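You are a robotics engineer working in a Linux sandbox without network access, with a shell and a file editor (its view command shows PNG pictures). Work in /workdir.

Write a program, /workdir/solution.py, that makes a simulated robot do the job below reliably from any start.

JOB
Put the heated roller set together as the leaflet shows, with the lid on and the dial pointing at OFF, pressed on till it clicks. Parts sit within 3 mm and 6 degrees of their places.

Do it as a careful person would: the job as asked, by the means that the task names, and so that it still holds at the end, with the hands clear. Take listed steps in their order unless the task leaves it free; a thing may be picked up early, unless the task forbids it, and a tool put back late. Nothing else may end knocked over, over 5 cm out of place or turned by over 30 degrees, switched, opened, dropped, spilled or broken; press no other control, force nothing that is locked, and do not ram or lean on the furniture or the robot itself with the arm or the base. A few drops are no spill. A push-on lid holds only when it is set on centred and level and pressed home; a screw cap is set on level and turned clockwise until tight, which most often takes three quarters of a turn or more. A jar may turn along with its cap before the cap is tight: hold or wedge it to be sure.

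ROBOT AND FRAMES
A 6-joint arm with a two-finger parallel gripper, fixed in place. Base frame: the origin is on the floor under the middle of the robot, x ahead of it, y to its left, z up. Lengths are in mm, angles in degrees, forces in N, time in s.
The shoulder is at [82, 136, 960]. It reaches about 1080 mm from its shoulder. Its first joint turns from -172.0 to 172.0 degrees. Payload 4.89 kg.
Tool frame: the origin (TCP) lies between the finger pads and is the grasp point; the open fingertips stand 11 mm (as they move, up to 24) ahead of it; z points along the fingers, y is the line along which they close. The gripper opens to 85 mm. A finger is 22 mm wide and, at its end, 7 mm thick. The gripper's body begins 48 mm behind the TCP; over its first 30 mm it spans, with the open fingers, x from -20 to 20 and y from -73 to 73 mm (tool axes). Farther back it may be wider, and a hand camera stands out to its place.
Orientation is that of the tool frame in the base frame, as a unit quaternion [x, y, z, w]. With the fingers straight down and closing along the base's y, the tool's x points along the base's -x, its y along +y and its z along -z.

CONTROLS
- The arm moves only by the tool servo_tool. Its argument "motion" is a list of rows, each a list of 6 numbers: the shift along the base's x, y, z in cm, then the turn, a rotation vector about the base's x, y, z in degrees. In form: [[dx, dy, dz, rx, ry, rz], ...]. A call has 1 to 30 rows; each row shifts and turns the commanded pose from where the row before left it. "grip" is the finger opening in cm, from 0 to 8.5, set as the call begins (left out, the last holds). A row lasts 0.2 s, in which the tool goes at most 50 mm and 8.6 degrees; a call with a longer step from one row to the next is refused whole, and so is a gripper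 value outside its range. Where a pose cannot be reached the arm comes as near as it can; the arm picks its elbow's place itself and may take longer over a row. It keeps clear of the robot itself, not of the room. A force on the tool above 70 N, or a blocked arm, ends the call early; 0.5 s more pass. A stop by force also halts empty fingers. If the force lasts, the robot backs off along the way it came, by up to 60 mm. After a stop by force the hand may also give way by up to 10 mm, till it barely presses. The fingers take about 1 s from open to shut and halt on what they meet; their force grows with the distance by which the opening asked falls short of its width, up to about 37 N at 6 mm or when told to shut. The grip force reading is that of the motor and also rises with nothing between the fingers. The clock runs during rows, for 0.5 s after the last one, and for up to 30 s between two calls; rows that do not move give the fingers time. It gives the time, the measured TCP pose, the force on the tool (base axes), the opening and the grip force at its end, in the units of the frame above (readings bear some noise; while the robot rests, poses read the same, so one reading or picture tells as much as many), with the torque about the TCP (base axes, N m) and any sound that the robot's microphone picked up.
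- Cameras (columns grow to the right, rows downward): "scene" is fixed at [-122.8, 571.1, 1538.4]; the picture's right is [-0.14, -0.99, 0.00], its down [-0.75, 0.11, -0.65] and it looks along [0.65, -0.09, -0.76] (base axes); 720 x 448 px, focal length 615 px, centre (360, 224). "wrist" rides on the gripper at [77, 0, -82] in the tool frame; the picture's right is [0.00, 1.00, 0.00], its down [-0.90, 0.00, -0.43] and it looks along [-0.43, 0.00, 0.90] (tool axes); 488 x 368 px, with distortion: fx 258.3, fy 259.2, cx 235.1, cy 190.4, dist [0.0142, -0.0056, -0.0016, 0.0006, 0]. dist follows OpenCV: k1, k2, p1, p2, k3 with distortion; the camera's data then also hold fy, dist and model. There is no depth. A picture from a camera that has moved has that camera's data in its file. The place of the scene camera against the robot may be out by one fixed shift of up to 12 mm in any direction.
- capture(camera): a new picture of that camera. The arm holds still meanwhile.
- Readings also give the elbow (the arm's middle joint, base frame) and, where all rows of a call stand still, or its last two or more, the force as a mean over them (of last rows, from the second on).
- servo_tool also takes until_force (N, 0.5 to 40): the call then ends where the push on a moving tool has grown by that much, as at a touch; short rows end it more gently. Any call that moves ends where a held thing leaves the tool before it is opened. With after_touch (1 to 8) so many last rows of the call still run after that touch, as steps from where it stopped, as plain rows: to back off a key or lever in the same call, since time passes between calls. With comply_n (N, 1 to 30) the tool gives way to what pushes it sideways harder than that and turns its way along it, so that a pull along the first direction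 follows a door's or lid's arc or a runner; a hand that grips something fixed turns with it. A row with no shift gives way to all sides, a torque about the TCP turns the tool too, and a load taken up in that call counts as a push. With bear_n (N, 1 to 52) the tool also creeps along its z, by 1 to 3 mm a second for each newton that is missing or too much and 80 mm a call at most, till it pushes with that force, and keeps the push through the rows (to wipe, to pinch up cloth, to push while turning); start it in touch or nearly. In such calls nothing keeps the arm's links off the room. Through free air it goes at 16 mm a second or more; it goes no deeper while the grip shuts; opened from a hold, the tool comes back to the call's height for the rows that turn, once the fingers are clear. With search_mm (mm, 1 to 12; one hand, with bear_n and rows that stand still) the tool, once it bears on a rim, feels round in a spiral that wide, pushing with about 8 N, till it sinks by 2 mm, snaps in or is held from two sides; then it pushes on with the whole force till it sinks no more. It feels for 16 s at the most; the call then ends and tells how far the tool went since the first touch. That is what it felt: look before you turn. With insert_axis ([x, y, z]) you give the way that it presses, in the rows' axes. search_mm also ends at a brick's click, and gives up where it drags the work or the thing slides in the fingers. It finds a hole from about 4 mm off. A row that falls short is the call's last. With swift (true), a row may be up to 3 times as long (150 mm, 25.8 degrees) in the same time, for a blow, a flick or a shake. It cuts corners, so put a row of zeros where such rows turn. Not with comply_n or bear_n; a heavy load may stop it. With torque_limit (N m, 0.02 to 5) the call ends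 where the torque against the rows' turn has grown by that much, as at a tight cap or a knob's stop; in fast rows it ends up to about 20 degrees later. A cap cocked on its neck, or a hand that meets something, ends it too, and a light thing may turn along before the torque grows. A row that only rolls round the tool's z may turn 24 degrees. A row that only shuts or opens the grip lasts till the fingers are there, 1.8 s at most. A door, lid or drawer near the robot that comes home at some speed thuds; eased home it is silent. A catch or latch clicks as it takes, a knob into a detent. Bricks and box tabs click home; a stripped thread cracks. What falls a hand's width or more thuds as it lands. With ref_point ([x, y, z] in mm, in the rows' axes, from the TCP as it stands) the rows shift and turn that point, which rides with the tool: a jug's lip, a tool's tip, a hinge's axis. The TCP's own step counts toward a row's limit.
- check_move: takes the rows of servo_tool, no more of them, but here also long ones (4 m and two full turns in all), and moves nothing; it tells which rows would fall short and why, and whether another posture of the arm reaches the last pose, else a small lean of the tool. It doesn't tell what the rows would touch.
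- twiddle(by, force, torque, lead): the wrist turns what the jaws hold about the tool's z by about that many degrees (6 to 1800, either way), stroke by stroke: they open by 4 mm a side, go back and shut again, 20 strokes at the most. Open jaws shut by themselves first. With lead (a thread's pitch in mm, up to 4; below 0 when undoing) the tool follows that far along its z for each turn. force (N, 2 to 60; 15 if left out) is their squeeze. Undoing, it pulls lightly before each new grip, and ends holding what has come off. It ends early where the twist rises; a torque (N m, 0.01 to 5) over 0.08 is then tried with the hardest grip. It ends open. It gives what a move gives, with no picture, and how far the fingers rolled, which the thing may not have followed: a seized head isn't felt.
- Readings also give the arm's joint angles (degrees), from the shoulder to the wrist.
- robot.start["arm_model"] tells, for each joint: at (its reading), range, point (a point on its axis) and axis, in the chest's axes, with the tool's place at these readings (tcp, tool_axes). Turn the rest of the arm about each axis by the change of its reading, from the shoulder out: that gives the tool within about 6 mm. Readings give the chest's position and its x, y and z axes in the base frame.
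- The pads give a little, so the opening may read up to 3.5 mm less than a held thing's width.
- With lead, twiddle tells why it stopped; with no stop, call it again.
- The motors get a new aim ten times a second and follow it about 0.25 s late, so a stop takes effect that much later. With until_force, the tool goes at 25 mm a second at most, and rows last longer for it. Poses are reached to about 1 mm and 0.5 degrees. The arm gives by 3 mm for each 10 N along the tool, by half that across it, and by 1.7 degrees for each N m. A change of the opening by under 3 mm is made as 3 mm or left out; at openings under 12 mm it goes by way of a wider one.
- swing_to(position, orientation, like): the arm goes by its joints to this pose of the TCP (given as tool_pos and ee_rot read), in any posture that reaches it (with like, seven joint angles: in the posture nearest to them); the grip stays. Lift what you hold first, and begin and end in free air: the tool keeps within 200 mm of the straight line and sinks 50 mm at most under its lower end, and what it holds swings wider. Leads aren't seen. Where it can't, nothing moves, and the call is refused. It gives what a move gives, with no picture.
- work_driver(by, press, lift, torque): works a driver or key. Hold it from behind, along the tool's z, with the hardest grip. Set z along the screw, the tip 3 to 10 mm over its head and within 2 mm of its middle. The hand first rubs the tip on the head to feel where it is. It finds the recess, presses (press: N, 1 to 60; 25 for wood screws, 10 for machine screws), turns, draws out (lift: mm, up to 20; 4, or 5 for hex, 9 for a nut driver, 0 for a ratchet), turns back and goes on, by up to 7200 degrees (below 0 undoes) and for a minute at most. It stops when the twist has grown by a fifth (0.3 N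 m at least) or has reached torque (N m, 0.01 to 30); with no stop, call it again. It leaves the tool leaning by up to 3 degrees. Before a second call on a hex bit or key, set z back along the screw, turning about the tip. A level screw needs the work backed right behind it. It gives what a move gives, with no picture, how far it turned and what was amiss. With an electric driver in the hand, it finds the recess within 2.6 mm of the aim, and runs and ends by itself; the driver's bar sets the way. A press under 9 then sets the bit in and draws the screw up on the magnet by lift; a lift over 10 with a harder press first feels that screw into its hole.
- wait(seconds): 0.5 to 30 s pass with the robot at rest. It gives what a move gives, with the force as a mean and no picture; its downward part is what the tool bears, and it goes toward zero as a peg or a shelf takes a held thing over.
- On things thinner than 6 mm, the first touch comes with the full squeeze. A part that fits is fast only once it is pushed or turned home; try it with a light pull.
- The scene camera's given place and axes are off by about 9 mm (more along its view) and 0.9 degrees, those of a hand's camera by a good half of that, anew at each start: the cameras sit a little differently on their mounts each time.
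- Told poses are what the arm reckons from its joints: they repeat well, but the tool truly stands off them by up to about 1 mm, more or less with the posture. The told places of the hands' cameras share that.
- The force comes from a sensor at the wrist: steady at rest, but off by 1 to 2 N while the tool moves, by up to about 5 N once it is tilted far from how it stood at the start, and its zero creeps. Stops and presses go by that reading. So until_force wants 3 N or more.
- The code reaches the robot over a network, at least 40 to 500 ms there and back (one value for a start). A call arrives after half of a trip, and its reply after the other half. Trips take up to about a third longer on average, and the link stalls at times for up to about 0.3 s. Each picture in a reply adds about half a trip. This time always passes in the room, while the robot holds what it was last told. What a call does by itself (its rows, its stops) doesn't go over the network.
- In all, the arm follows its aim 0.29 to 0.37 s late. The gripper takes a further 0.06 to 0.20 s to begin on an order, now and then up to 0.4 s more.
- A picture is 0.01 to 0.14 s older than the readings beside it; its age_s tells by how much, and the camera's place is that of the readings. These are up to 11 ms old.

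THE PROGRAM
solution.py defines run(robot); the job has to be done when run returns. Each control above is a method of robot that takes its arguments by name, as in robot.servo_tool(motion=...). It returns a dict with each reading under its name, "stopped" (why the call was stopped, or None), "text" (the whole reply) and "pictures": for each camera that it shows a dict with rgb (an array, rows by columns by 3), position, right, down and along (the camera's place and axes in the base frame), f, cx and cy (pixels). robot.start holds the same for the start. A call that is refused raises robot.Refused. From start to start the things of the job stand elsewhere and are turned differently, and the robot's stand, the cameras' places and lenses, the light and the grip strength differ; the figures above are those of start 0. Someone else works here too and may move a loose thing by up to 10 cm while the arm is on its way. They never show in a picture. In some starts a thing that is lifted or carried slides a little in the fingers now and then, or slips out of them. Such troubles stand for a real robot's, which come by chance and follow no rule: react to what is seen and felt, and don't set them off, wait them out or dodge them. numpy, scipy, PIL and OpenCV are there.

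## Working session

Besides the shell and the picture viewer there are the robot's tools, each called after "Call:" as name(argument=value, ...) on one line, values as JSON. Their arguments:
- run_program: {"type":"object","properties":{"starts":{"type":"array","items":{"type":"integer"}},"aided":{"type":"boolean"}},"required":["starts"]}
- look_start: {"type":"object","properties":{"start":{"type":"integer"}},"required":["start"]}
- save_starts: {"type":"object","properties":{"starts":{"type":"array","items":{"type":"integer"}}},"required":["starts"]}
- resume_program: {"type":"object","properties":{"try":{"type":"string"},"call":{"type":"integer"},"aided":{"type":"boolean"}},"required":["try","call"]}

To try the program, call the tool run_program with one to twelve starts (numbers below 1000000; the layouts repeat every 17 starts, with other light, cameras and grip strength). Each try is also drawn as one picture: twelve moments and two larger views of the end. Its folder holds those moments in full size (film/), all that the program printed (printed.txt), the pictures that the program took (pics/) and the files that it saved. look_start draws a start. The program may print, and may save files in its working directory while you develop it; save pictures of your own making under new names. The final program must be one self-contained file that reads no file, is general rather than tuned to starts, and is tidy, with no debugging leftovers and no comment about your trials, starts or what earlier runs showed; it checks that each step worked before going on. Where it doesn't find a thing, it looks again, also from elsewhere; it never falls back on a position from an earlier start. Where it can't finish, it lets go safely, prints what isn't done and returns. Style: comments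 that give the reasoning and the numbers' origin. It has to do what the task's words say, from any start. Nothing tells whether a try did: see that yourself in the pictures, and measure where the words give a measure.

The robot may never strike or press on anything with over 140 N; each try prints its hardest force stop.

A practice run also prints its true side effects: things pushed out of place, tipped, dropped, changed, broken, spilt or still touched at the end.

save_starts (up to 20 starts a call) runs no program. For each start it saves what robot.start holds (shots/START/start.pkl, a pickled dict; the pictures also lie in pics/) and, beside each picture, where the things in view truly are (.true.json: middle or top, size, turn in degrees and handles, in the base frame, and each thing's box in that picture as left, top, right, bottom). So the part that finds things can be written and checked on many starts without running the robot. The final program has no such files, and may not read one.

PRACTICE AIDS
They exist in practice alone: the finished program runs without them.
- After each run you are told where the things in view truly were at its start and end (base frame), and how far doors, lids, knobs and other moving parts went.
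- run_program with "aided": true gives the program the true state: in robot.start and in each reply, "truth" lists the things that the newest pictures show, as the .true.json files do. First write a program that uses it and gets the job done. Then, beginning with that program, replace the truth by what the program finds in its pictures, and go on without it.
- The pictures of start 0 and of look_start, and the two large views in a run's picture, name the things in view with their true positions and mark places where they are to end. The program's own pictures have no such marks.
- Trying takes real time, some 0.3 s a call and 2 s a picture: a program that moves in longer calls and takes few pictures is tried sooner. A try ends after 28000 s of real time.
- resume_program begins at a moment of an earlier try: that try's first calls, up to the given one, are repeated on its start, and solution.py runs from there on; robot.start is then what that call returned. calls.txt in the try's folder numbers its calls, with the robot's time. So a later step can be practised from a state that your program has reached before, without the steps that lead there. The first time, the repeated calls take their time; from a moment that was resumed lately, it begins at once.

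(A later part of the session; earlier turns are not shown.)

```bash
cd /workdir; cat src/e_arm.py src/f_fit.py src/g_calibrate.py
```

```text
# ---------------------------------------------------------------- arm

STILL = [[0.0] * 6] * 2


class Arm:
    """Moves the tool, and keeps count of the commanded pose that the rows start from."""

    ROLL_LIMIT = 173.0   # the last joint ends at 175
    ELBOW_SPARE = 7.0    # this much short of full stretch leaves the elbow bent by 15 degrees

    def __init__(self, robot):
        self.robot = robot
        model = robot.start["arm_model"]
        point = np.array(model["point"]) + robot.start["chest position"]
        across = np.array(model["axis"][1])
        flat = lambda v: norm(v - across * (v @ across))
        self.root = point[0]
        self.offset = (point[6] - point[0]) @ across
        self.stretch = flat(point[3] - point[1]) + flat(point[4] - point[3])
        self.wrist = abs((point[6] - point[5]) @ model["axis"][5])
        self.hand = (np.array(model["tcp"]) - model["point"][5]) @ model["axis"][6]
        self.reading = robot.start
        self.load = None   # width of the part in the fingers
        self.goal = self.pose
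        self.heard = []

    @property
    def pose(self):
        T = shift(self.reading["tool_pos"])
        T[:3, :3] = Rotation.from_quat(self.reading["ee_rot"]).as_matrix()
        return T

    @property
    def width(self):
        return self.reading["gripper_width"]

    @property
    def force(self):
        return np.array(self.reading["ft_force"], float)

    def posture(self, T):
        """For tool poses: stretch to spare, last joint's angle, and balls round the wrist."""
        z = T[..., :3, 2]
        centre = T[..., :3, 3] - self.hand * z
        d = centre - self.root
        r = np.maximum(np.hypot(d[..., 0], d[..., 1]), self.offset + 1)
        first = np.degrees(np.arctan2(d[..., 1], d[..., 0]) - np.arcsin(self.offset / r))
        out, across = direction(first), direction(first + 90)
        back = unit(np.cross(across, z))
        joint = centre + self.wrist * back
        spare = self.stretch - np.hypot(((joint - self.root) * out).sum(-1),
                                        joint[..., 2] - self.root[2])
        y = T[..., :3, 1]
        zero = np.cross(z, back)
        roll = np.degrees(np.arctan2((np.cross(zero, y) * z).sum(-1), (zero * y).sum(-1)))
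        forearm = joint - self.offset * across
        return spare, roll, np.stack([centre, joint, forearm, forearm - 120 * out], -2)

    def reaches(self, T):
        spare, roll, _ = self.posture(T)
        return (spare > self.ELBOW_SPARE) & (abs(roll) < self.ROLL_LIMIT)

    def inward(self, point):
        """Heading from a point to the arm's first axis."""
        return heading(self.root - point[:3])

    def within_reach(self, T):
        """The pose, drawn towards the robot as far as the arm's length asks."""
        for _ in range(100):
            if self.posture(T)[0] > self.ELBOW_SPARE:
                break
            T = shift(4 * direction(self.inward(T[:3, 3]))) @ T
        return T

    def call(self, rows, **options):
        self.reading = self.robot.servo_tool(motion=rows, **options)
        self.heard += [line for line in self.reading["text"].splitlines()
                       if line.startswith("heard")]
        stopped = self.reading["stopped"]
        if stopped:
            # Lets the arm come to rest, and emptied fingers close.
            self.call(STILL)
        if self.load and self.width < self.load - 4:
            self.load, self.goal = None, self.pose
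            raise Slipped
        return stopped

    def follow(self, path, speed=200.0, until_force=None):
        """Goes through finely spaced poses; False if something stopped it on the way.
        A last row of zeros lets the arm, which is 0.35 s late, come to rest."""
        path = np.array([self.goal, *path])
        steps = np.maximum(norm(np.diff(path[:, :3, 3], axis=0), axis=1) / (0.2 * speed),
                           norm(rotvec(path[1:] @ inv(path[:-1])), axis=1) / 7.5)
        clock = np.concatenate([[0], np.cumsum(steps + 1e-9)])
        # Two rows each to gather and to lose speed keep a held part from being jerked.
        ramp = 0 if until_force else 2
        count = int(np.ceil(clock[-1])) + ramp
        pace = np.minimum(np.arange(1, count + 1), np.arange(count, 0, -1)).clip(0, ramp + 1)
        poses = [self.goal]
        for s in np.interp(np.cumsum(pace) / pace.sum() * clock[-1], clock, range(len(path))):
            i = min(int(s), len(path) - 2)
            poses.append(between(path[i], path[i + 1], s - i))
        poses.append(poses[-1])
        options = {"until_force": until_force} if until_force else {}
        for i in range(0, len(poses) - 1, 30):
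            part = poses[i:i + 31]
            rows = [[*((b[:3, 3] - a[:3, 3]) / 10).tolist(), *rotvec(b @ inv(a)).tolist()]
                    for a, b in zip(part, part[1:])]
            stopped = self.call(rows, **options)
            if stopped:
                self.resume(part, stopped)
                return False
        self.goal = poses[-1]
        return True

    def resume(self, poses, reason):
        """Works out where the commanded pose lies after a stop."""
        self.goal = self.pose
        if "row's line" in reason:
            a, b = poses[0], poses[-1]
            way = b[:3, 3] - a[:3, 3]
            self.goal = between(a, b, (self.goal[:3, 3] - a[:3, 3]) @ way / (way @ way + 1e-9))

    def settle(self):
        """In free air: lets the count of the commanded pose creep towards the reading.  The
        joints move in steps worth about 1 mm, so one reading is trusted by a fifth only."""
        off = norm(self.pose[:3, 3] - self.goal[:3, 3])
        self.goal = between(self.goal, self.pose, 0.2 if off < 2.5 else 1.0)

    def line(self, goal, speed=200.0, until_force=None):
        return self.follow([goal], speed, until_force)

    def rise(self, height, speed=100.0, until_force=None):
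        return self.line(shift(0, 0, height) @ self.goal, speed, until_force)

    def travel(self, goal, height, room):
        """Up to `height`, across, and down to the goal.  `room(poses)` gives the free space
        round the hand; where that or the reach runs out, the way bends towards the robot."""
        a, b = (shift(0, 0, max(0.0, height - T[2, 3])) @ T for T in (self.goal, goal))
        path = self.swing(a, b)
        need = min(12.0, room(np.array([a, b])).min() - 1)
        pulls = np.array([direction(self.inward(T[:3, 3])) for T in path])
        bend = np.zeros(len(path))
        for _ in range(40):
            bent = path.copy()
            bent[:, :3, 3] += bend[:, None] * pulls
            bad = (self.posture(bent)[0] < self.ELBOW_SPARE - 1) | (room(bent) < need)
            if not bad.any():
                break
            bend[bad] += 8
            index = np.arange(len(bend))
            bend = (bend - 6.0 * abs(index - index[:, None])).max(1)
        else:
            raise Failed("no clear way for the hand")
        for leg in (bent[:1], bent[1:], [goal]):
            far = max(norm(T[:3, 3] - self.goal[:3, 3]) + norm(rotvec(T @ inv(self.goal)))
                      for T in leg)
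            if far > 0.3 and not self.follow(leg):
                raise Failed("the arm was stopped on its way: " + self.reading["stopped"])
        self.settle()

    def swing(self, a, b):
        """Poses from a to b, turned about the vertical the way that the last joint allows."""
        q = Rotation.from_matrix((b @ inv(a))[:3, :3]).as_quat()
        twist = wrap(2 * np.degrees(np.arctan2(q[2], q[3])))
        for angle in (twist, twist - np.copysign(360, twist)):
            count = 2 + int(max(norm(b[:3, 3] - a[:3, 3]) / 15, abs(angle) / 4, 4))
            unturned = turn(-angle) @ b
            path = np.array([turn(s * angle) @ between(a, unturned, s)
                             for s in np.linspace(0, 1, count)])
            path[:, :3, 3] = np.linspace(a[:3, 3], b[:3, 3], count)
            roll = self.posture(path)[1]
            if abs(np.diff(roll)).max() < 90 and abs(roll[1:-1]).max() < self.ROLL_LIMIT + 1:
                return path
        middle = (a[:3, 3] + b[:3, 3]) / 2
        via = shift(middle) @ hand(self.inward(middle))
        if np.allclose(via[:3, :3], a[:3, :3], atol=0.1) or np.allclose(via[:3, :3], b[:3, :3], atol=0.1):
            raise Failed("the wrist cannot turn that way")
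        return np.concatenate([self.swing(a, via), self.swing(via, b)[1:]])

    def grip(self, width):
        self.load = None
        self.call(STILL, grip=width / 10)


def between(a, b, share):
    T = turn(share * rotvec(b @ inv(a))) @ a
    T[:3, 3] = a[:3, 3] + share * (b[:3, 3] - a[:3, 3])
    return T

# ---------------------------------------------------------------- fitting outlines to pictures

def hidden(points, rays, thing, length):
    """Whether rays from the points pass through a thing within the given length."""
    middle, size = apply(thing.pose, thing.kind.middle), norm(thing.kind.half)
    nearest = ((middle - points) * rays).sum(1)
    check = norm(points + nearest[:, None] * rays - middle, axis=1) < size
    result = np.zeros(len(points), bool)
    if check.any():
        # March by the distance to the surface, but at least half a clamp's wall.
        run = np.maximum(nearest[check] - size, 0.6)
        start, way = apply(inv(thing.pose), points[check]), rays[check] @ thing.pose[:3, :3]
        hit = np.zeros(len(run), bool)
        for _ in range(28):
            gap = thing.kind.distance(start + run[:, None] * way)
            hit |= (gap < -0.3) & (run < length)
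            run += np.maximum(gap, 1.2)
            if (hit | (run > nearest[check] + size)).all():
                break
        result[check] = hit
    return result


def edginess(contrast):
    """From 0 for none to 1 for a clear edge.  Wood grain stays under 2 % per pixel."""
    return contrast ** 2 / (contrast ** 2 + 0.05 ** 2)


class Edges:
    """The points on the outlines of some things that one picture should show."""

    def __init__(self, view, things, others=(), only=slice(None)):
        self.view = view
        rows = []
        for thing in things:
            eye = apply(inv(thing.pose), view.eye)
            for outline in thing.kind.outlines[only]:
                local, tangents = outline.trace(eye)
                points = apply(thing.pose, local)
                # A hull also spans a clamp's gap, where there is nothing to see.
                keep = thing.kind.distance(local) < (0.7 if outline.hull and thing.kind.bore else np.inf)
                if outline.joined:
                    keep &= ~hidden(points, unit(points - view.eye), thing, outline.joined)
                rows += [(p, t, outline) for p, t in zip(points[keep], tangents[keep] @ thing.pose[:3, :3].T)]
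        points, tangents = (np.array([row[i] for row in rows]).reshape(-1, 3) for i in (0, 1))
        pixels = view.project(points)
        along = view.project(points + 0.2 * tangents) - pixels
        keep = view.inside(pixels, 3) & (norm(along, axis=1) > 0.05 * view.scale(things[0].place))
        for thing in (t for t in (*things, *others, *view.hand) if t.kind is not LID):
            keep[keep] = ~hidden(points[keep], unit(view.eye - points[keep]), thing,
                                 norm(view.eye - things[0].place))
        self.share = keep.sum() / max(len(keep), 1)
        self.points = points[keep]
        self.normals = unit(along[keep])[:, ::-1] * (-1, 1)
        self.outlines = [row[2] for row, kept in zip(rows, keep) if kept]
        self.shades = np.array([outline.shade or "" for outline in self.outlines])
        self.weights = np.array([outline.weight for outline in self.outlines])

    def evidence(self, pixels):
        """For trial positions (..., point, 2): contrast across the line, and how much it
        looks like the wanted edge (0 to 1)."""
        contrast = self.view.across(None, pixels, self.normals)
        match = edginess(contrast)
        for shade in set(self.shades) - {""}:
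            pick = self.shades == shade
            slope = self.view.across(shade, pixels[..., pick, :], self.normals[pick])
            match[..., pick] *= np.clip(slope / 0.04, 0, 1)
        return contrast, match

    def seek(self, points, span):
        """Distance in pixels along each normal to the nearest good edge, and its merit."""
        offsets = np.arange(-span - 1, span + 1.1, 0.5)
        contrast, match = self.evidence(self.view.project(points) + offsets[:, None, None] * self.normals)
        middle = contrast[2:-2]
        peak = (middle >= contrast[1:-3]) & (middle >= contrast[3:-1])
        merit = match[2:-2] * peak
        i = (merit / (1 + (offsets[2:-2, None] / span) ** 2 * 2)).argmax(0)
        n = np.arange(len(points))
        before, top, after = contrast[i, n], contrast[i + 2, n], contrast[i + 4, n]
        fine = (after - before) / (2 * np.maximum(2 * top - before - after, 1e-4))
        return offsets[i + 2] + fine.clip(-0.6, 0.6), merit[i, n]


def sweep(edges, moves):
    """Score (0 to 1) of each of many trial motions."""
    total, count = np.zeros(len(moves)), 1e-9
    for e in edges:
        if len(e.points):
            trial = np.einsum("mij,nj->mni", moves[:, :3, :3], e.points) + moves[:, None, :3, 3]
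            total += e.evidence(e.view.project(trial))[1] @ e.weights
            count += e.weights.sum()
    return total / count


def grid(frame, *ranges):
    """Motions in a frame, for all combinations of the values given for its six freedoms."""
    six = np.array(list(itertools.product(*map(np.atleast_1d, ranges))), float)
    moves = np.tile(np.eye(4), (len(six), 1, 1))
    moves[:, :3, :3] = Rotation.from_rotvec(six[:, 3:], degrees=True).as_matrix()
    moves[:, :3, 3] = six[:, :3]
    return frame @ moves @ inv(frame)


def span(half, step):
    return np.arange(-np.ceil(half / step), np.ceil(half / step) + 1) * step


def settle(edges, frame, leeway, spans=(2.5, 1.5, 1.5)):
    """The motion that lays the outlines on the pictures' edges, by robust least squares.
    `leeway` is the expected size of its six parts in `frame`.  Also gives the share of the
    outlines that was found within a pixel."""
    edges = [e for e in edges if len(e.points)]
    six, leeway = np.zeros(6), np.array(leeway, float) + 1e-6
    if not edges:
        return np.eye(4), 0.0
    moved = lambda x, e: apply(frame @ motion(x) @ inv(frame), e.points)
    weights = np.concatenate([e.weights for e in edges])
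    slopes = np.concatenate([np.column_stack([
        ((e.view.project(moved(0.1 * step, e)) - e.view.project(e.points)) * e.normals).sum(1) / 0.1
        for step in np.eye(6)]) for e in edges])
    for reach in spans:
        offsets, merits = np.concatenate([e.seek(moved(six, e), reach) for e in edges], axis=1)
        offsets, errors = offsets + slopes @ six, offsets
        for _ in range(6):
            # An edge is good to about 0.4 pixels; neighbours err alike, so four count as one.
            trust = weights * merits / (1 + (errors / (0.4 * reach)) ** 2) / (4 * 0.4 ** 2)
            normal = (slopes.T * trust) @ slopes + np.diag(leeway ** -2)
            six = np.linalg.solve(normal, slopes.T @ (trust * offsets))
            errors = offsets - slopes @ six
    found = np.average((abs(errors) < 1) * np.minimum(2 * merits, 1), weights=weights)
    return frame @ motion(six) @ inv(frame), found
# ---------------------------------------------------------------- calibrating the hand's camera

def roller_tops(views, table):
    """The white discs on the rollers: their rough places, and (view, number, pixel) for each
    time that one was seen."""
    places, sightings = [], []
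    for view, kind in itertools.product(views, ROLLERS):
        body = view.colour(kind.colour)
        for pixels in blobs(ndimage.binary_fill_holes(body) & ~body, 8):
            foot = view.on_level(pixels.mean(0), table + kind.height) - kind.height * UP
            thing = Thing(kind, shift(foot))
            move, found = settle([Edges(view, [thing], only=slice(1))], thing.pose, (3, 3, 0, 0, 0, 0))
            thing.pose = move @ thing.pose
            top = thing.place + kind.height * UP
            if found < 0.7 or settle([Edges(view, [thing])], shift(top), (0, 0, 0, 3, 3, 0))[1] < 0.6:
                continue
            # Told places err by up to 20 mm; rollers stand 60 mm and more apart.
            same = [i for i, place in enumerate(places) if norm(place - top) < 40]
            if not same:
                places.append(top)
            sightings.append((view, same[0] if same else len(places) - 1, view.project(top)))
    return places, sightings


def calibrate(views, table):
    """The camera's told mount, its correction, and the table's height; None if the views do
    not settle them.  Only with the right correction do the rays to a roller's top meet, which
    fixes all but the camera's distance along the tool; the open pads in the picture fix that."""
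    mounts = np.array([inv(view.tool) @ view.told for view in views])
    mount = shift(mounts[:, :3, 3].mean(0))
    mount[:3, :3] = Rotation.from_matrix(mounts[:, :3, :3]).mean().as_matrix()
    places, sightings = roller_tops(views, table)
    if len(sightings) - len(places) < 6:
        return None
    # In the mean of all pictures the room is washed out and only the hand is sharp.
    still = View({**views[0].picture, "rgb": np.mean([view.rgb for view in views], 0)})
    marks = apply(still.told @ inv(mount), [PAD_EDGES[i, 0] * (1, side, 1) for i in (2, 5) for side in (-1, 1)])

    def errors(x, pads):
        fix = motion(x[:6])
        tops = np.column_stack([x[7:].reshape(-1, 2), np.full(len(places), x[6] + ROLLERS[0].height)])
        seen = [view.project(tops[i], view.told @ fix) - pixel for view, i, pixel in sightings]
        seen += [] if pads is None else [*(still.project(marks, still.told @ fix) - pads)]
        # Pixels are good to 0.3; the mount is out by some 5 mm (8 along its view) and 0.5 degrees.
        return np.concatenate([np.ravel(seen) / 0.3, x[:6] / (5, 5, 8, 0.5, 0.5, 0.5), [(x[6] - table) / 30]])

    x = np.concatenate([np.zeros(6), [table], np.ravel([place[:2] for place in places])])
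    x = least_squares(errors, x, loss="soft_l1", args=(None,)).x
    pads = Thing(PADS, still.correct(mount, motion(x[:6])).tool)
    moves = grid(pads.pose, span(6, 0.7), span(3.5, 0.7), span(24, 1.2), 0, 0, 0)
    pads.pose = moves[sweep([Edges(still, [pads])], moves).argmax()] @ pads.pose
    move, found = settle([Edges(still, [pads])], pads.pose, (2, 2, 2, 0.2, 0.2, 0.2))
    result = least_squares(errors, x, loss="soft_l1",
                           args=(still.project(apply(move @ pads.pose @ inv(still.tool), marks)),))
    if found < 0.7 or np.median(abs(result.fun)) > 1.5:
        return None
    return mount, motion(result.x[:6]), result.x[6]
```

```bash
cd /workdir; cat src/h_find.py src/h_tumble.py src/i_plan.py
```

```text
# ---------------------------------------------------------------- finding the parts

def from_above(view, image, centre, half, cell):
    """A picture laid out on the level of `centre`: values, where they are valid, and places."""
    ticks = span(half, cell)
    points = centre + np.stack(np.broadcast_arrays(ticks, ticks[:, None], 0.0), -1)
    pixels = view.project(points)
    steep = unit(view.eye - points)[..., 2] > 0.5
    valid = view.inside(pixels) & (view.sample(view.clear().astype(np.float32), pixels) > 0.99) & steep
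    return view.sample(image, pixels), valid, points


def peaks(score, size, least):
    rows, columns = np.nonzero((score == ndimage.maximum_filter(score, size)) & (score > least))
    return sorted(zip(rows, columns), key=lambda at: -score[at])


def guess_clamps(kind, views, centre, half):
    """A clamp's top is a thin bright ring that all views put in the same place."""
    cell = 1.25
    r = np.hypot(*np.meshgrid(span(26, cell), span(26, cell))).astype(np.float32)
    ring = lambda at: np.exp(-(r - at) ** 2) / np.exp(-(r - at) ** 2).sum()
    kernel = ring(kind.radius - 1.1) - (ring(kind.radius - 5) + ring(kind.radius + 2.8)) / 2
    total, count = 0, 0.5
    for view in views:
        image, valid, points = from_above(view, np.log(view.rgb[..., 2] + 15), centre + kind.height * UP, half, cell)
        ridge = cv2.morphologyEx(image, cv2.MORPH_TOPHAT, cv2.getStructuringElement(cv2.MORPH_ELLIPSE, (7, 7)))
        whole = cv2.erode(valid.astype(np.uint8), np.ones((19, 19)))
        total = total + cv2.filter2D(np.tanh(ridge / 0.25) * valid, -1, kernel) * whole
        count = count + whole
    return [shift(points[at] - kind.height * UP) for at in peaks(total / count, 21, 0.14)[:5]]


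def guess_guard(views, centre, half):
    """The guard is a slate rectangle with a lighter border; either way round, so far."""
    cell = 4.0
    total, count = 0, 0.2
    for view in views:
        image, valid, points = from_above(view, view.shade("slate"), centre + 6 * UP, half, cell)
        if valid.any():
            total, count = total + np.tanh(2 * (image - np.median(image[valid]))) * valid, count + valid
    if np.isscalar(total):
        return []
    offsets = np.stack(np.broadcast_arrays(span(116, cell), span(116, cell)[:, None], 3.0), -1)
    yaws, scores = np.arange(0, 180, 5), []
    for yaw in yaws:
        gap = (abs(apply(turn(-yaw), offsets)) - GUARD.half)[..., :2].max(-1)
        inside, border = (gap < -2) & (gap > -25), (gap > 3) & (gap < 14)
        scores.append(cv2.filter2D(total / count, -1, inside / inside.sum() - border / border.sum()))
    return [shift(points[at] - 6 * UP) @ turn(yaws[np.argmax(scores, 0)[at]] + flip)
            for at in peaks(np.max(scores, 0), 31, 0.25)[:3] for flip in (0, 180)]


def guess_base(views, table):
    """The base is told by its dark red lamp, and its turn by the marks in line with that."""
    for view in views:
        # Redder than the surroundings, whatever the colour of the light; the lamp is 75 square mm.
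        light = np.log(view.rgb + 15)
        red = light[..., 0] - light[..., 1:].mean(-1)
        for pixels in blobs(red - cv2.blur(red, (25, 25)) > 0.18, 6):
            lamp = view.on_level(pixels.mean(0), table + DECK)
            if 25 < len(pixels) / view.scale(lamp) ** 2 < 200:
                line = lamp + direction(np.arange(0.0, 360.0))[:, None] * np.r_[42:69:1.5, 115:134:1.5][:, None]
                spots = [view.project(line + side * np.cross(UP, unit(line - lamp))) for side in (0, -7, 7)]
                on, left, right = (view.sample(-light[..., 1], spot) for spot in spots)
                ink = np.tanh((on - np.maximum(left, right)) / 0.15) * view.inside(spots[0])
                if ink.mean(1).max() > 0.3:
                    yield shift(lamp) @ turn(float(ink.mean(1).argmax())) @ shift(-LAMP)


def guess_coloured(kind, views, table):
    """Rollers, the dial and the lid's handle are patches of colour of a known size."""
    body = kind.outlines[0 if kind is LID else 1].points
    size = np.sort(np.ptp(body, axis=0))
    for view in views:
        for pixels in blobs(ndimage.binary_fill_holes(view.colour(kind.colour)), 30):
            place = view.on_level(pixels.mean(0), table + body[:, 2].mean())
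            if 0.5 * size[0] * size[1] < len(pixels) / view.scale(place) ** 2 < 2.5 * size[1] * size[2]:
                points = view.on_level(pixels, place[2])[:, :2]
                longest = np.linalg.eigh(np.cov(points.T))[1][:, 1]
                yield shift(place[0], place[1], table) @ turn(heading(longest))


def guesses(kind, views, centre, half):
    if kind.bore:
        return guess_clamps(kind, views, centre, half)
    if kind is GUARD:
        return guess_guard(views, centre, half)
    return guess_base(views, centre[2]) if kind is BASE else guess_coloured(kind, views, centre[2])


def closest(views, point, count=4):
    views = [view for view in views if view.inside(view.project(point), -20)]
    return sorted(views, key=lambda view: -view.scale(point))[:count]


def measure(thing, views, others, reach=0.0, yaws=(0.0,), leeway=(2, 2, 0, 0, 0, 3), riders=()):
    """Moves a thing, with those that ride on it, to where the pictures show it, searching `reach`
    mm around it at each of the given turns about the vertical.  Returns how much of its outline
    was found there (0 to 1), or None if too little of it is in view to tell."""
    views = closest(views, thing.middle)
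    if not views:
        return None
    group = lambda move: [Thing(member.kind, move @ member.pose) for member in (thing, *riders)]
    trace = lambda move: [Edges(view, group(move), others) for view in views]
    frame, step = shift(thing.middle), 1.3 / views[0].scale(thing.middle)
    moves = grid(frame, span(reach, step), span(reach, step), 0, 0, 0, 0)
    turns = grid(frame, 0, 0, 0, 0, 0, yaws)
    scores = np.array([sweep(trace(turned), moves) for turned in turns])
    # Seen from behind or from straight above, a clamp scores alike within 0.01 over 20 degrees.
    scores -= 0.0006 * np.minimum(abs(wrap(np.array(yaws))), 25)[:, None]
    row, column = np.unravel_index(scores.argmax(), scores.shape)
    move = moves[column] @ turns[row]
    for _ in range(2):
        edges = trace(move)
        fine, found = settle(edges, move @ frame, leeway)
        move = fine @ move
    if max(e.share for e in edges) < (0.2 if thing.kind.bore or riders else 0.3):
        return None
    for member in (thing, *riders):
        member.pose = move @ member.pose
    return found


def examine(thing, views, others, reach):
    """Measures a loose part afresh, with every turn that it may have."""
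    kind = thing.kind
    if kind.bore:
        measure(thing, views, others, reach, (0, 120, 240))
        measure(thing, views, others, 0, np.arange(0, 360, 12))
        return measure(thing, views, others, 1.5, span(12, 4))
    if kind is DIAL:
        measure(thing, views, others, reach)
        return measure(thing, views, others, 0, np.arange(0, 360, 10))
    return measure(thing, views, others, reach, {LID: span(12, 4), GUARD: span(4, 2), BASE: span(4, 2)}.get(kind, (0,)))


def find(kind, views, centre, half, others):
    """Sightings (found, thing) of a standing kind within `half` of `centre`, best first."""
    results, tried = [], []
    for pose in guesses(kind, views, centre, half):
        thing = Thing(kind, pose)
        near = lambda other: norm(other[:3, 3] - thing.place) < 8 and (other[:3, 0] @ pose[:3, 0] > 0 or kind is not GUARD)
        taken = any(other.distance(apply(pose, kind.middle)) < 6 or norm(other.place - thing.place) < 25 for other in others)
        if taken or any(map(near, tried)) or abs(thing.place - centre).max() > half:
            continue
        tried.append(pose)
        found = examine(thing, views, others, 2 if kind.bore else 12) or 0
        if found > kind.least:
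            results.append((found, thing))
            others = [*others, thing] if found > 0.85 else others
    return sorted(results, key=lambda result: -result[0])


def print_cloud(views, centre):
    """Points over the table whose look is matched between two views: mostly the leaflet's print."""
    sift, matcher, features, cloud = cv2.SIFT_create(contrastThreshold=0.02), cv2.BFMatcher(), [], []
    for view in views:
        grey = cv2.normalize(view.rgb.mean(-1), None, 0, 255, cv2.NORM_MINMAX, cv2.CV_8U)
        spots, looks = sift.detectAndCompute(grey, view.clear().astype(np.uint8))
        if len(spots) > 1:
            features.append((view, view.ray([spot.pt for spot in spots]), looks))
    for (a, rays_a, looks_a), (b, rays_b, looks_b) in itertools.combinations(features, 2):
        for first, second in matcher.knnMatch(looks_a, looks_b, k=2):
            rays = np.column_stack([rays_a[first.queryIdx], -rays_b[first.trainIdx]])
            if first.distance < 0.85 * second.distance and norm(rays.sum(1)) > 0.12:
                runs, miss, *_ = np.linalg.lstsq(rays, b.eye - a.eye, rcond=None)
                point = a.eye + runs[0] * rays[:, 0]
                if miss.sum() < 2 ** 2 and 10 < point[2] - centre[2] < 270 and norm(point - centre) < 700:
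                    cloud.append(point)
    return np.array(cloud).reshape(-1, 3)


def find_leaflet(views, base):
    """The leaflet is the one tall thing near the set.  Planes of its lean that hold many points
    of the print are tried in turn, till the board's outline is found in one."""
    cloud = print_cloud(views, base.place)
    trials = []
    for yaw in range(360):
        frame = shift(base.place) @ turn(float(yaw)) @ LEAFLET_LEAN
        points = apply(inv(frame), cloud)
        points = points[points[:, 2] < -80]   # the base stands clear of it, in front
        if len(points):
            on = abs(points[:, 2] - points[:, 2:]) < 3
            board = points[on[on.sum(1).argmax()]]
            # A heap of points on one part counts less than as many that are spread out.
            patches = len(np.unique(np.round(board[:, :2] / 20), axis=0))
            x, _, depth = np.median(board, 0)
            trials.append((patches, yaw, frame @ shift(x, -depth * frame[2, 2] / frame[2, 1], depth)))
    results = []
    for patches, yaw, pose in sorted(trials, key=lambda trial: -trial[0]):
        if patches > 5 and len(results) < 6 and all(abs(wrap(yaw - other[1])) > 6 for other in results):
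            leaflet = Thing(LEAFLET, pose)
            results.append((fit_leaflet(leaflet, views), yaw, leaflet))
    found, _, leaflet = max(results, default=(0, 0, None))
    return leaflet if found > 0.7 else None


def fit_leaflet(leaflet, views):
    """Slides the board along its foot to where its sides show, then fits its outline."""
    ticks = span(420, 1.0)
    lines = apply(leaflet.pose, np.stack(np.broadcast_arrays(ticks[:, None], np.arange(3.0, 297, 4), 0), -1))
    total = 0
    for view in views:
        pixels = view.project(lines)
        valid = view.inside(pixels) & (view.sample(view.clear().astype(np.float32), pixels) > 0.99)
        contrast = view.across(None, pixels, unit(np.gradient(pixels, axis=1))[..., ::-1] * (-1, 1))
        total = total + (valid * (edginess(contrast) - 0.3)).sum(1)
    sides = ndimage.maximum_filter1d(total, 7)
    leaflet.pose = leaflet.pose @ shift(ticks[210 + (sides[:-420] + sides[420:]).argmax()], 0, 0)
    edges = [Edges(view, [leaflet]) for view in views]
    level = leaflet.pose @ inv(LEAFLET_LEAN)
    moves = grid(level, span(4, 2), span(7, 1.5), 0, 0, 0, span(2.5, 0.5))
    leaflet.pose = moves[sweep(edges, moves).argmax()] @ leaflet.pose
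    move, found = settle([Edges(view, [leaflet]) for view in views], level, (3, 3, 0, 0, 0, 1))
    leaflet.pose = move @ leaflet.pose
    return found
# ---------------------------------------------------------------- finding parts that have fallen

def stray_colour(view, colour, others):
    """Where a picture shows a colour that none of the known things accounts for."""
    mask = view.colour(colour).astype(np.uint8)
    for thing in others:
        if thing.kind is LEAFLET or thing.kind.colour == colour:
            points = thing.surface() if thing.kind is not LID else apply(thing.pose, LID.outlines[0].points)
            hull = cv2.convexHull(view.project(points).clip(-3000, 3000).astype(np.int32))
            cv2.fillConvexPoly(mask, hull, 0)
            cv2.polylines(mask, [hull], True, 0, 5)
    return mask > 0


def stray_spots(kind, views, others, table):
    """Rough places of patches that have a part's colour and could be part of it by their size."""
    if kind is GUARD:
        return
    _, radius, length = kind.core
    whole = 2 * radius * (length + 8)
    for view in views:
        rim = ~ndimage.binary_erosion(view.clear(), iterations=3)
        mask = ndimage.binary_closing(stray_colour(view, kind.colour, others), iterations=2)
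        for pixels in blobs(mask, 5):
            place = view.on_level(pixels.mean(0), table + radius)
            if 0.03 < len(pixels) / view.scale(place) ** 2 / whole < 3 and not rim[tuple(pixels.T[::-1])].any():
                yield place


def guess_cores(kind, views, spot, others, table):
    """Poses of a part's coloured cylinder that put most of its skin on that colour, and least of
    it elsewhere.  Places are tried on a 3 mm lattice up to 100 mm over the table, turns about
    15 degrees apart."""
    _, radius, length = kind.core
    cell, pad = 3.0, int(np.hypot(radius, length / 2) / 3 + 1)
    size = np.array([25, 25, 33])
    corner = np.array([*(spot[:2] - 12 * cell), table + 6]) - pad * cell
    lattice = corner + cell * np.moveaxis(np.indices(size + 2 * pad), 0, -1)
    volumes = []
    for view in views:
        mask = ndimage.binary_dilation(stray_colour(view, kind.colour, others)).astype(np.float32)
        mask = cv2.GaussianBlur(mask, (0, 0), 1.2)
        pixels = view.project(lattice)
        volumes.append(view.sample((mask - 0.25) * view.clear(), pixels) * view.inside(pixels))
    angles = np.arange(0.0, 360.0, 15.0)
    normals = direction(angles)
    skin = (radius - 0.5) * normals[:, None] + np.outer([-length / 2, 0, length / 2], UP)
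    # For each spin, the strips of the skin that are there: a clamp lacks those in its gap.
    spins = angles if kind.bore else angles[:1]
    present = (abs(wrap(angles - spins[:, None] + 90)) > (GAP if kind.bore else -1)).astype(np.float32)
    trials = []
    for slope in range(0, 91, 15):
        for yaw in np.linspace(0, 360, max(int(30 * direction(slope)[1]), 1), endpoint=False):
            axes = turn(yaw) @ turn([0, slope, 0])
            steps = np.round(apply(axes, skin) / cell).astype(int) + pad
            strips = np.zeros((len(angles), *size), np.float32)
            for view, volume in zip(views, volumes):
                for strip, facing, points in zip(strips, apply(axes, normals) @ unit(view.eye - spot), steps):
                    for x, y, z in points if facing > 0 else ():
                        strip += facing * volume[x:x + size[0], y:y + size[1], z:z + size[2]]
            for spin, score in zip(spins, np.tensordot(present, strips, 1)):
                at = np.array(np.unravel_index(score.argmax(), size))
                trials.append((score.max(), shift(corner + cell * (at + pad)) @ axes @ turn(spin)))
    poses = []
    for score, pose in sorted(trials, key=lambda trial: -trial[0]):
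        alike = lambda other: abs(pose[:3, 2] @ other[:3, 2]) > 0.94 and (not kind.bore or pose[:3, 1] @ other[:3, 1] > 0.94)
        if score > 0.5 and len(poses) < (30 if kind.bore else 4) and not any(map(alike, poses)):
            poses.append(pose)
    return poses


def guess_fallen(kind, views, spot, others, table):
    if kind is GUARD:   # it lies nearly flat, on the table or on top of something
        for height in range(10, 100, 12):
            yield from guess_guard(views, np.array([*spot[:2], table + height]), 160)[:2]
        return
    # The colour tells neither which end is which, nor how a dial or the lid is spun.
    for core, flip, spin in itertools.product(guess_cores(kind, views, spot, others, table),
                                              (0, 180)[:1 if kind.bore or kind is LID else 2],
                                              np.arange(0.0, 360.0 if kind in (DIAL, LID) else 1, 20.0)):
        yield core @ turn([flip, 0, 0]) @ turn(spin) @ inv(kind.core[0])


def fit_freely(thing, views, others, spans):
    """Fits all six freedoms, reaching less far each time.  Gives the share of the outline that was
    found, and the length of outline in view."""
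    for reach in spans:
        edges = [Edges(view, [thing], others) for view in views]
        move, found = settle(edges, shift(thing.middle), (6, 6, 6, 10, 10, 10), (reach, reach))
        thing.pose = move @ thing.pose
    return found, sum(e.weights.sum() for e in edges)


def find_fallen(kind, views, spot, others, table):
    """A part near a spot, in any pose, from close pictures of several sides; or None."""
    views = closest(views, spot)
    trials = []
    for pose in guess_fallen(kind, views, spot, others, table):
        part = Thing(kind, pose)
        found, seen = fit_freely(part, views, others, (20, 14, 9, 5, 3) if kind is GUARD else (5, 3))
        trials.append(((found - 0.3) * seen, part))
    results = []
    for _, part in sorted(trials, key=lambda trial: -trial[0])[:6]:
        found, seen = fit_freely(part, views, others, (4, 2.5, 1.5, 1.5))
        points = part.surface()
        # It lies neither in the table nor in another thing.
        sunk = min(points[:, 2].min() - table, *(other.distance(points).min() for other in others if other.kind is not LID))
        if found > 0.9 * kind.least and sunk > -4:
            results.append(((found - 0.4) * seen, part))
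    if not results:
        return None
    part = max(results, key=lambda result: result[0])[1]
    if kind.bore and tilt(part.pose) > 90:
        part.pose = part.pose @ OTHER_END
    if part.upright:
        part.pose = shift(part.place) @ turn(heading(part.pose[:3, 0]))
    return part
# ---------------------------------------------------------------- choosing a grasp

# By how much the fingers are wider than a part to come round it (with room, and without), and to
# let go of it between its neighbours; the opening changes by no less than 3 mm.
OPEN, RELEASE = (20.0, 8.0), 6.0
DETOUR = 12.0   # the cost of setting a part down on the way; a grasp with ample room costs about 1


def pinch(point, width, spin, lean, back=0.0):
    """The tool's pose that has the pads' middle, 11 mm from their tip, `back` short of a point."""
    return shift(point) @ hand(spin, lean) @ shift(0, 0, 11 - back - fingertip(width))


def grasps_of(kind, hold, tumbling):
    """Poses of the tool in a part's frame.  A leaning pad reaches lower with its corner and is set
    higher by as much.  A round part that is to be turned over is held at its middle."""
    spins, width, point = hold
    if tumbling and kind.round:
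        return np.array([pinch(kind.middle + higher * UP, width, spin, lean, back) for spin in spins
                         for lean in range(-150, 151, 15) for back in (0, 6, 12) for higher in (0, 4)])
    return np.array([pinch(point + 11 * (abs(direction(lean)).sum() - 1) * UP, width, spin, lean)
                     for spin in spins for lean in range(-60, 61, 10)])


def gaps(arm, poses, balls, things, table):
    """For each tool pose, the free space between hand or wrist and the table, then each thing."""
    points = np.einsum("mij,nj->mni", poses[:, :3, :3], balls[:, :3]) + poses[:, None, :3, 3]
    points = np.concatenate([points, arm.posture(poses)[2]], 1)
    radii = np.concatenate([balls[:, 3], np.full(4, 65.0)])
    return np.stack([(distance - radii).min(-1) for distance in
                     (points[..., 2] - table, *(thing.distance(points) for thing in things))], -1)


def effort(arm, poses, balls, things, table, lift):
    """How bad each tool pose is: infinite where it or the way up from it is out of reach, or
    where the hand touches something; else growing as room and reach get tight, and as the
    fingers lean or close askew."""
    cost = np.full(len(poses), np.inf)
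    lean, skew = np.degrees([np.arccos(-poses[:, 2, 2].clip(-1, 1)), np.arcsin(abs(poses[:, 2, 1]).clip(0, 1))])
    ok = (lean < 66) & (skew < 35) & arm.reaches(poses) & arm.reaches(shift(0, 0, lift) @ poses)
    if ok.any():
        spare, roll, _ = arm.posture(poses[ok])
        # Only the leaflet stands high enough to meet the wrist.
        near = [thing for thing in things if thing.kind is LEAFLET or thing.distance(poses[ok, :3, 3]).min() < 220]
        room = gaps(arm, poses[ok], balls, near, table)
        # Hand and parts are known to about 2 mm together, and a touch is enough to turn a clamp.
        tight = (np.maximum(10 - room, 0) ** 2 / 10 + 8 * np.maximum(4.5 - room, 0)).sum(-1)
        tight += np.maximum(30 - spare, 0) / 10 + np.maximum(abs(roll) - 150, 0) ** 2 / 15
        cost[ok] = np.where(room.min(-1) > 0.5, tight + abs(roll) / 90 + lean[ok] / 10 + skew[ok] / 3, np.inf)
    return cost


class Plan:
    """The best grasp that serves both to take a part and to set it down at one of the targets;
    false if there is none.  `extras` is what each target costs afterwards."""

    def __init__(self, arm, part, targets, others, table, extras=0.0):
        kind, targets = part.kind, np.array(targets)
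        self.cost, self.seats = np.inf, False
        # On the table a part may leave at a slant; off or onto a post it goes straight.
        lift = lambda pose: kind.entry + 12 if pose[2, 3] > table + DECK else 10
        for (rank, hold), margin in itertools.product(enumerate(kind.holds), OPEN):
            handicap, width = 15 * rank + OPEN[0] - margin, hold[1]
            if handicap >= self.cost or not len(targets):
                continue
            grasps = grasps_of(kind, hold, not part.upright or tilt(targets[0]) > 45)
            narrow = hand_balls(width + RELEASE)
            both = np.vstack([hand_balls(width + margin), narrow])
            take = handicap + effort(arm, part.pose @ grasps, both, others, table, lift(part.pose))
            take[gaps(arm, part.pose @ grasps, both, [part], table)[:, 1] < 2.5] = np.inf
            order, batch = np.argsort(take), max(60 // len(targets), 1)
            for tried in np.split(order, range(batch, len(order), batch)):
                if take[tried[0]] >= self.cost:
                    break
                poses = (targets @ grasps[tried, None]).reshape(-1, 4, 4)
                put = effort(arm, poses, narrow, others, table, lift(targets[0])).reshape(len(tried), -1)
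                cost = take[tried, None] + put + extras
                if cost.min() < self.cost:
                    i, j = np.unravel_index(cost.argmin(), cost.shape)
                    self.cost, self.grasp, self.target = cost[i, j], grasps[tried[i]], targets[j]
                    self.width, self.point, self.opening = width, hold[2], min(width + margin, 85)

    def __bool__(self):
        return bool(self.cost < np.inf)


def stops(kind, turns, spots, others, table):
    """The poses, of those given turns, in which a part can rest on spots of the table."""
    poses = []
    for spot, turned in itertools.product(spots, turns):
        stop = Thing(kind, turned)
        pose = shift(*(spot - stop.middle)[:2], table - stop.surface()[:, 2].min()) @ turned
        if all(other.distance(apply(pose, kind.box)).min() > 10 for other in others):
            poses.append(pose)
    return poses


def route(arm, part, seat, others, table, spots):
    """The next move of a part.  It goes to its seat if it stands and one good grasp serves both
    ends.  Else it is stood on a free spot of the table; and if the hand cannot do that at once,
    it is first laid down there with its top towards the robot."""
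    kind = part.kind
    standing = stops(kind, [turn(yaw) for yaw in np.arange(0.0, 360.0, 30.0)], spots, others, table)
    if part.upright and seat is not None:
        seats = [seat @ turn(yaw) for yaw in np.arange(0.0, 360.0, kind.period)]
        plan = Plan(arm, part, seats, others, table)
        plan.seats = True
        if plan.cost < DETOUR + 15 or not Plan(arm, part, standing, others, table):
            return plan
        extras = [DETOUR + Plan(arm, Thing(kind, stop), seats, others, table).cost for stop in standing]
        return min(plan, Plan(arm, part, standing, others, table, np.array(extras)), key=lambda plan: plan.cost)
    plan = Plan(arm, part, standing, others, table)
    if not plan and kind.bore and not part.upright:
        part.pose = part.pose @ OTHER_END
        plan = Plan(arm, part, standing, others, table)
    if not plan and kind.round and not part.upright:
        lying = [turn(arm.inward(part.place) + yaw) @ turn([0, 90, 0]) @ turn(spin) for yaw in (-40, 0, 40)
                 for spin in ((90, 270) if kind.bore else range(0, 360, 20))]
        plan = Plan(arm, part, stops(kind, lying, spots, others, table), others, table)
    return plan
```

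```bash
cd /workdir; cat src/j_scene.py
```

```text
# ---------------------------------------------------------------- keeping track of the set

TABLE = 740.0   # a table's usual height, as a first guess; the calibration measures it
SAFE = 115.0    # over the table: 15 mm over the fitted rollers
HIGH = 300.0    # height of the TCP for wide views; the leaflet ends at 265
TOUCH = 6.0     # a force that is well over the sensor's 2 N of error in motion
# Where to look, as (outward, leftward, turn of the hand) from the base: the parts lie within
# about 350 mm of it, and one wide view covers about 500 by 350 mm.
SURVEY = [(-150, -230, -20), (-170, 0, 0), (-150, 230, 20), (90, 230, 0), (90, 0, 0), (90, -230, 0)]


class Scene:
    """What is known of the set, and the moves and pictures that keep this up to date."""

    def __init__(self, robot):
        self.robot, self.arm = robot, Arm(robot)
        self.table, self.calibration = TABLE, None
        self.camera = inv(self.arm.pose) @ View(robot.start["pictures"]["wrist"]).told
        self.base, self.leaflet = None, None
        self.steps = list(STEPS)                 # those still to do
        self.loose, self.fitted = [], {}         # the fitted parts each with their seat
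        self.lost = []                           # parts that have gone from their known places
        self.held, self.in_hand = None, None     # the part in the fingers, its pose in the tool

    def things(self, *but):
        return [thing for thing in (self.base, self.leaflet, *self.loose, *self.fitted)
                if thing and thing not in but]

    def missing(self, kind):
        return sum(step[0] is kind for step in self.steps) - sum(part.kind is kind for part in self.loose)

    def on_table(self, point):
        return np.array([*point[:2], self.table])

    def on_base(self, part):
        return part.place[2] > self.table + DECK - 5

    # ------------------------------------------------------------ moving

    def balls(self):
        """The hand and its load in the tool frame."""
        balls = hand_balls(self.arm.width)
        if self.held:
            box = apply(self.in_hand, self.held.kind.box)
            balls = np.vstack([balls, np.column_stack([box, np.zeros(len(box))])])
        return balls

    def room(self, poses):
        tall = [self.leaflet] if self.leaflet else []
        return gaps(self.arm, poses, self.balls(), tall, self.table).min(-1)

    def safe_height(self, poses):
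        """The TCP's height at which hand and load, turned as in these poses, pass over all but
        the leaflet."""
        tops = [apply(thing.pose, thing.kind.box)[:, 2].max() + 15 for thing in self.things(self.leaflet)]
        balls = self.balls()
        return max([self.table + SAFE, *tops]) - (poses[:, 2, :3] @ balls[:, :3].T - balls[:, 3]).min()

    def go_over(self, pose):
        """Goes to a pose, or stops over it at the safe height."""
        goal = self.arm.within_reach(shift(0, 0, max(self.safe_height(pose[None]) - pose[2, 3], 0)) @ pose)
        height = max(self.safe_height(self.arm.swing(self.arm.goal, goal)), goal[2, 3], self.arm.goal[2, 3])
        self.arm.travel(goal, height, self.room)

    def feel(self, pose):
        """Goes straight to a pose, slowly; False if it touches something on the way."""
        return self.arm.line(pose, 20, TOUCH)

    def withdraw(self):
        """Straight up out of the parts; 65 mm take a part off its post."""
        self.arm.line(self.arm.within_reach(shift(0, 0, 65) @ self.arm.goal), 80)

    # ------------------------------------------------------------ taking pictures

    def snap(self):
        picture = self.robot.capture(camera="wrist")["pictures"]["wrist"]
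        view = View(picture, self.arm.pose, self.arm.width)
        return view.correct(*self.calibration) if self.calibration else view

    def look_at(self, point, height, skew=0.0, slant=0):
        """A picture of a point with the TCP so high over the table, and the camera on the side
        that lies `skew` from the robot's.  The hand leans by `slant`, and more where it must for
        reach.  The point is put 14 degrees off the fingers' direction, in the middle of what
        they leave free of the picture."""
        point = np.array([*point[:2], max(point[2], self.table + 20)])
        for level, turned, lean in itertools.product((height, HIGH), (1, 0.8, 0.5, 0), range(-slant, -41, -10)):
            pose = hand(self.arm.inward(point) + turned * skew, lean)
            sight, eye = apply(pose @ turn([0, -14, 0]), UP), apply(pose, self.camera[:3, 3])
            pose[:3, 3] = point - eye + sight * (self.table + level + eye[2] - point[2]) / sight[2]
            if self.arm.reaches(pose) and self.room(pose[None])[0] > 15:
                break
        self.go_over(pose)
        return self.snap()

    def look_from_front(self, point, skew=0.0):
        """The clamps' gaps show only from the front of the base."""
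        front = heading(-self.base.pose[:3, 1])
        return self.look_at(point, SAFE + 15, wrap(front + skew - self.arm.inward(point)), 10)

    def scan(self, centre, offsets, height=HIGH):
        """Pictures of points round a centre, but for those at the robot's own body."""
        outward = -direction(self.arm.inward(centre))
        for out, left, skew in offsets:
            point = centre + out * outward + left * np.cross(UP, outward)
            if norm((point - self.arm.root)[:2]) > 350:
                yield self.look_at(point, height, skew)

    # ------------------------------------------------------------ finding things

    def survey(self):
        """Calibrates the camera, and finds base, leaflet and parts."""
        centre = rough_centre(View(self.robot.start["pictures"]["scene"]), self.table)
        if centre is None:
            centre = rough_centre(View(self.robot.capture(camera="scene")["pictures"]["scene"]), self.table)
        if centre is None:
            raise Failed("the set is not in sight")
        self.arm.grip(85)
        views = [self.look_at(centre, HIGH)]
        sightings = find(BASE, views, self.on_table(centre), 600, [])
        middle = sightings[0][1].place if sightings else centre
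        for wider in (1.0, 0.6, 1.6):
            views += self.scan(middle, np.array(SURVEY) * (wider, wider, 1 / wider))
            result = calibrate(views, self.table)
            if result:
                *self.calibration, self.table = result
                views = [view.correct(*self.calibration) for view in views]
                if self.spot_base(views, middle) and norm((self.base.place - middle)[:2]) < 100:
                    break
                middle = self.base.place if self.base else middle
        if not self.base:
            raise Failed("the base is not found" if self.calibration else "the rollers are not found")
        self.leaflet = find_leaflet(views, self.base)
        if not self.leaflet:
            views += self.scan(self.base.place, [(160, left, 0) for left in (-300, -100, 100, 300)])
            self.leaflet = find_leaflet(views, self.base)
        self.take_stock(views, self.base.place, 560)
        self.check_base(self.look_at(self.base.place, 190))

    def spot_base(self, views, near):
        sightings = find(BASE, views, self.on_table(near), 600, [])
        if sightings:
            pose = sightings[0][1].pose
            for part in self.fitted:
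                part.pose = pose @ inv(self.base.pose) @ part.pose
            self.base = sightings[0][1]
        return bool(sightings)

    def check_base(self, view, *new):
        """Measures the base, with what is on it, in a close picture; looks for it if it is gone."""
        others, riders = [*self.loose, *([self.held] if self.held else [])], [*self.fitted, *new]
        before = [(thing, thing.pose) for thing in (self.base, *riders)]
        found = measure(self.base, [view], others, 3, leeway=(1.5, 1.5, 0.5, 0, 0, 0.5), riders=riders)
        if found is not None and found < 0.35:
            for thing, pose in before:
                thing.pose = pose
            views = []
            for view in self.scan(self.base.place, [(0, 0, -50), (0, 0, 50), (-100, 0, 0), (0, 0, -110), (0, 0, 110)], 260):
                views.append(view)
                if len(views) > 1 and self.spot_base(views, self.base.place):
                    return
            raise Failed("the base is gone")

    def take_stock(self, views, centre, half):
        """Finds in the pictures the standing parts whose place is not known.  The lid comes before
        the dial, which its handle resembles; the clamps' sizes compete for each ring."""
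        for kinds in (ROLLERS, [GUARD], [LID], [DIAL], CLAMPS):
            sightings = [sighting for kind in kinds if self.missing(kind)
                         for sighting in find(kind, views, self.on_table(centre), half, self.things())]
            for _, part in sorted(sightings, key=lambda sighting: -sighting[0]):
                if self.missing(part.kind) and all(norm(part.place - other.place) > 25 for other in self.loose):
                    self.loose.append(part)

    def review(self, view, part):
        """Measures a part and its neighbours in a close picture.  Those that are not where they
        were are struck from the list, and sought in that picture.  True if all are there."""
        others, gone = self.things(part), []
        if not part.upright:
            found = (measure(part, [view], others, 2) or 0) / 0.7
        elif self.on_base(part):   # its turn has just been measured from a better side
            found = (measure(part, [view], others, 2, leeway=(2, 2, 0, 0, 0, 0)) or 0) / 0.7
        else:
            found = examine(part, [view], others, 5) or 0
        if found < part.kind.least:
            gone.append(part)
        for other in self.loose:
            if other is not part and norm(other.place - part.place) < 200 and view.inside(view.project(other.place), 30):
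                found = measure(Thing(other.kind, other.pose), [view], self.things(other), 2)
                if found is not None and found < 0.6 * other.kind.least:
                    gone.append(other)
        self.loose = [other for other in self.loose if other not in gone]
        self.lost += gone
        self.take_stock([view], part.place, 250)
        return not gone

    def strays(self, kind, views, near):
        spots = stray_spots(kind, views, self.things(), self.table)
        return sorted((spot for spot in spots if norm(spot - self.base.place) < 600), key=lambda spot: norm(spot - near))

    def search(self, kind, near):
        """Looks for a part round the place where it was last known, then over the whole set.
        Where it is not seen standing, stray patches of its colour are looked at closely."""
        self.arm.grip(85)
        wanted, tried = self.missing(kind), []
        ring = [(0, 0, 0)] + [(*130 * direction(angle)[:2], 0) for angle in (180, 90, 0, 270)]
        for centre, offsets, height in ((near, ring, 200), (self.base.place, np.array(SURVEY) * 1.3, HIGH)):
            views = []
            for view in self.scan(centre, offsets, height):
                views.append(view)
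                self.take_stock(views, centre, 300 if height < HIGH else 650)
                spots = self.strays(kind, [view], near) + [near] * (len(views) == 3)
                for spot in apart(tried + spots, 50, 8)[len(tried):]:
                    if self.missing(kind) == wanted:
                        tried.append(spot)
                        self.look_closely(kind, spot)
                if self.missing(kind) < wanted:
                    return

    def look_closely(self, kind, spot):
        """Looks at a spot from three sides, for a part in any pose."""
        wanted = self.missing(kind)
        views = [self.look_at(spot, SAFE + 35, skew, 15) for skew in (-80, 0, 80)]
        self.take_stock(views, spot, 150)
        for place in apart([spot, *self.strays(kind, views, spot)], 25, 4):
            if self.missing(kind) == wanted and norm(place - spot) < 150:
                part = find_fallen(kind, views, place, self.things(), self.table)
                self.loose += [part] if part else []

    def locate(self, kind, near):
        """The known parts of a kind, nearest first, once those that have gone are accounted for."""
        while self.lost:
            part = self.lost.pop(0)
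            if self.missing(part.kind):
                self.search(part.kind, part.middle)
        if not any(part.kind is kind for part in self.loose):
            self.search(kind, near)
        parts = sorted((part for part in self.loose if part.kind is kind), key=lambda part: norm(part.place - near))
        if not parts:
            raise Failed(f"the {kind.name} is not found")
        return parts

    def misfit(self, part, seat, view):
        """How far a picture shows a part off its seat, as a share of the 3 mm and 6 degrees that
        are allowed; infinite if it is not there."""
        kind = part.kind
        part.pose = shift(*part.place[:2], (self.base.pose @ seat)[2, 3]) @ turn(heading(part.pose[:3, 0]))
        self.check_base(view, *([] if part in self.fitted else [part]))
        found = measure(part, [view], self.things(part), 2, (0,) if kind in ROLLERS else span(24, 4)) or 0
        off = inv(self.base.pose @ seat) @ part.pose
        yaw = 0 if kind in ROLLERS else wrap(heading(off[:3, 0]) * 360 / kind.period) * kind.period / 360
        return max(norm(off[:2, 3]) / 3, abs(yaw) / 6) if found > 0.7 * kind.least else np.inf

    def seated(self, part, seat, share):
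        """Whether a part sits within that share of what is allowed.  A picture errs by about a
        quarter of it, now and then by more, so in doubt the middle one of three counts."""
        middle = apply(self.base.pose @ seat, part.kind.middle)
        if part.kind.bore:
            view = self.look_from_front(middle)
        else:
            self.go_over(self.arm.goal)
            view = self.snap()
        misfits = [self.misfit(part, seat, view)]
        if misfits[0] > share - 0.25:
            misfits += [self.misfit(part, seat, self.look_from_front(middle, skew)) for skew in (-20, 20)]
        return np.median(misfits) < share
```

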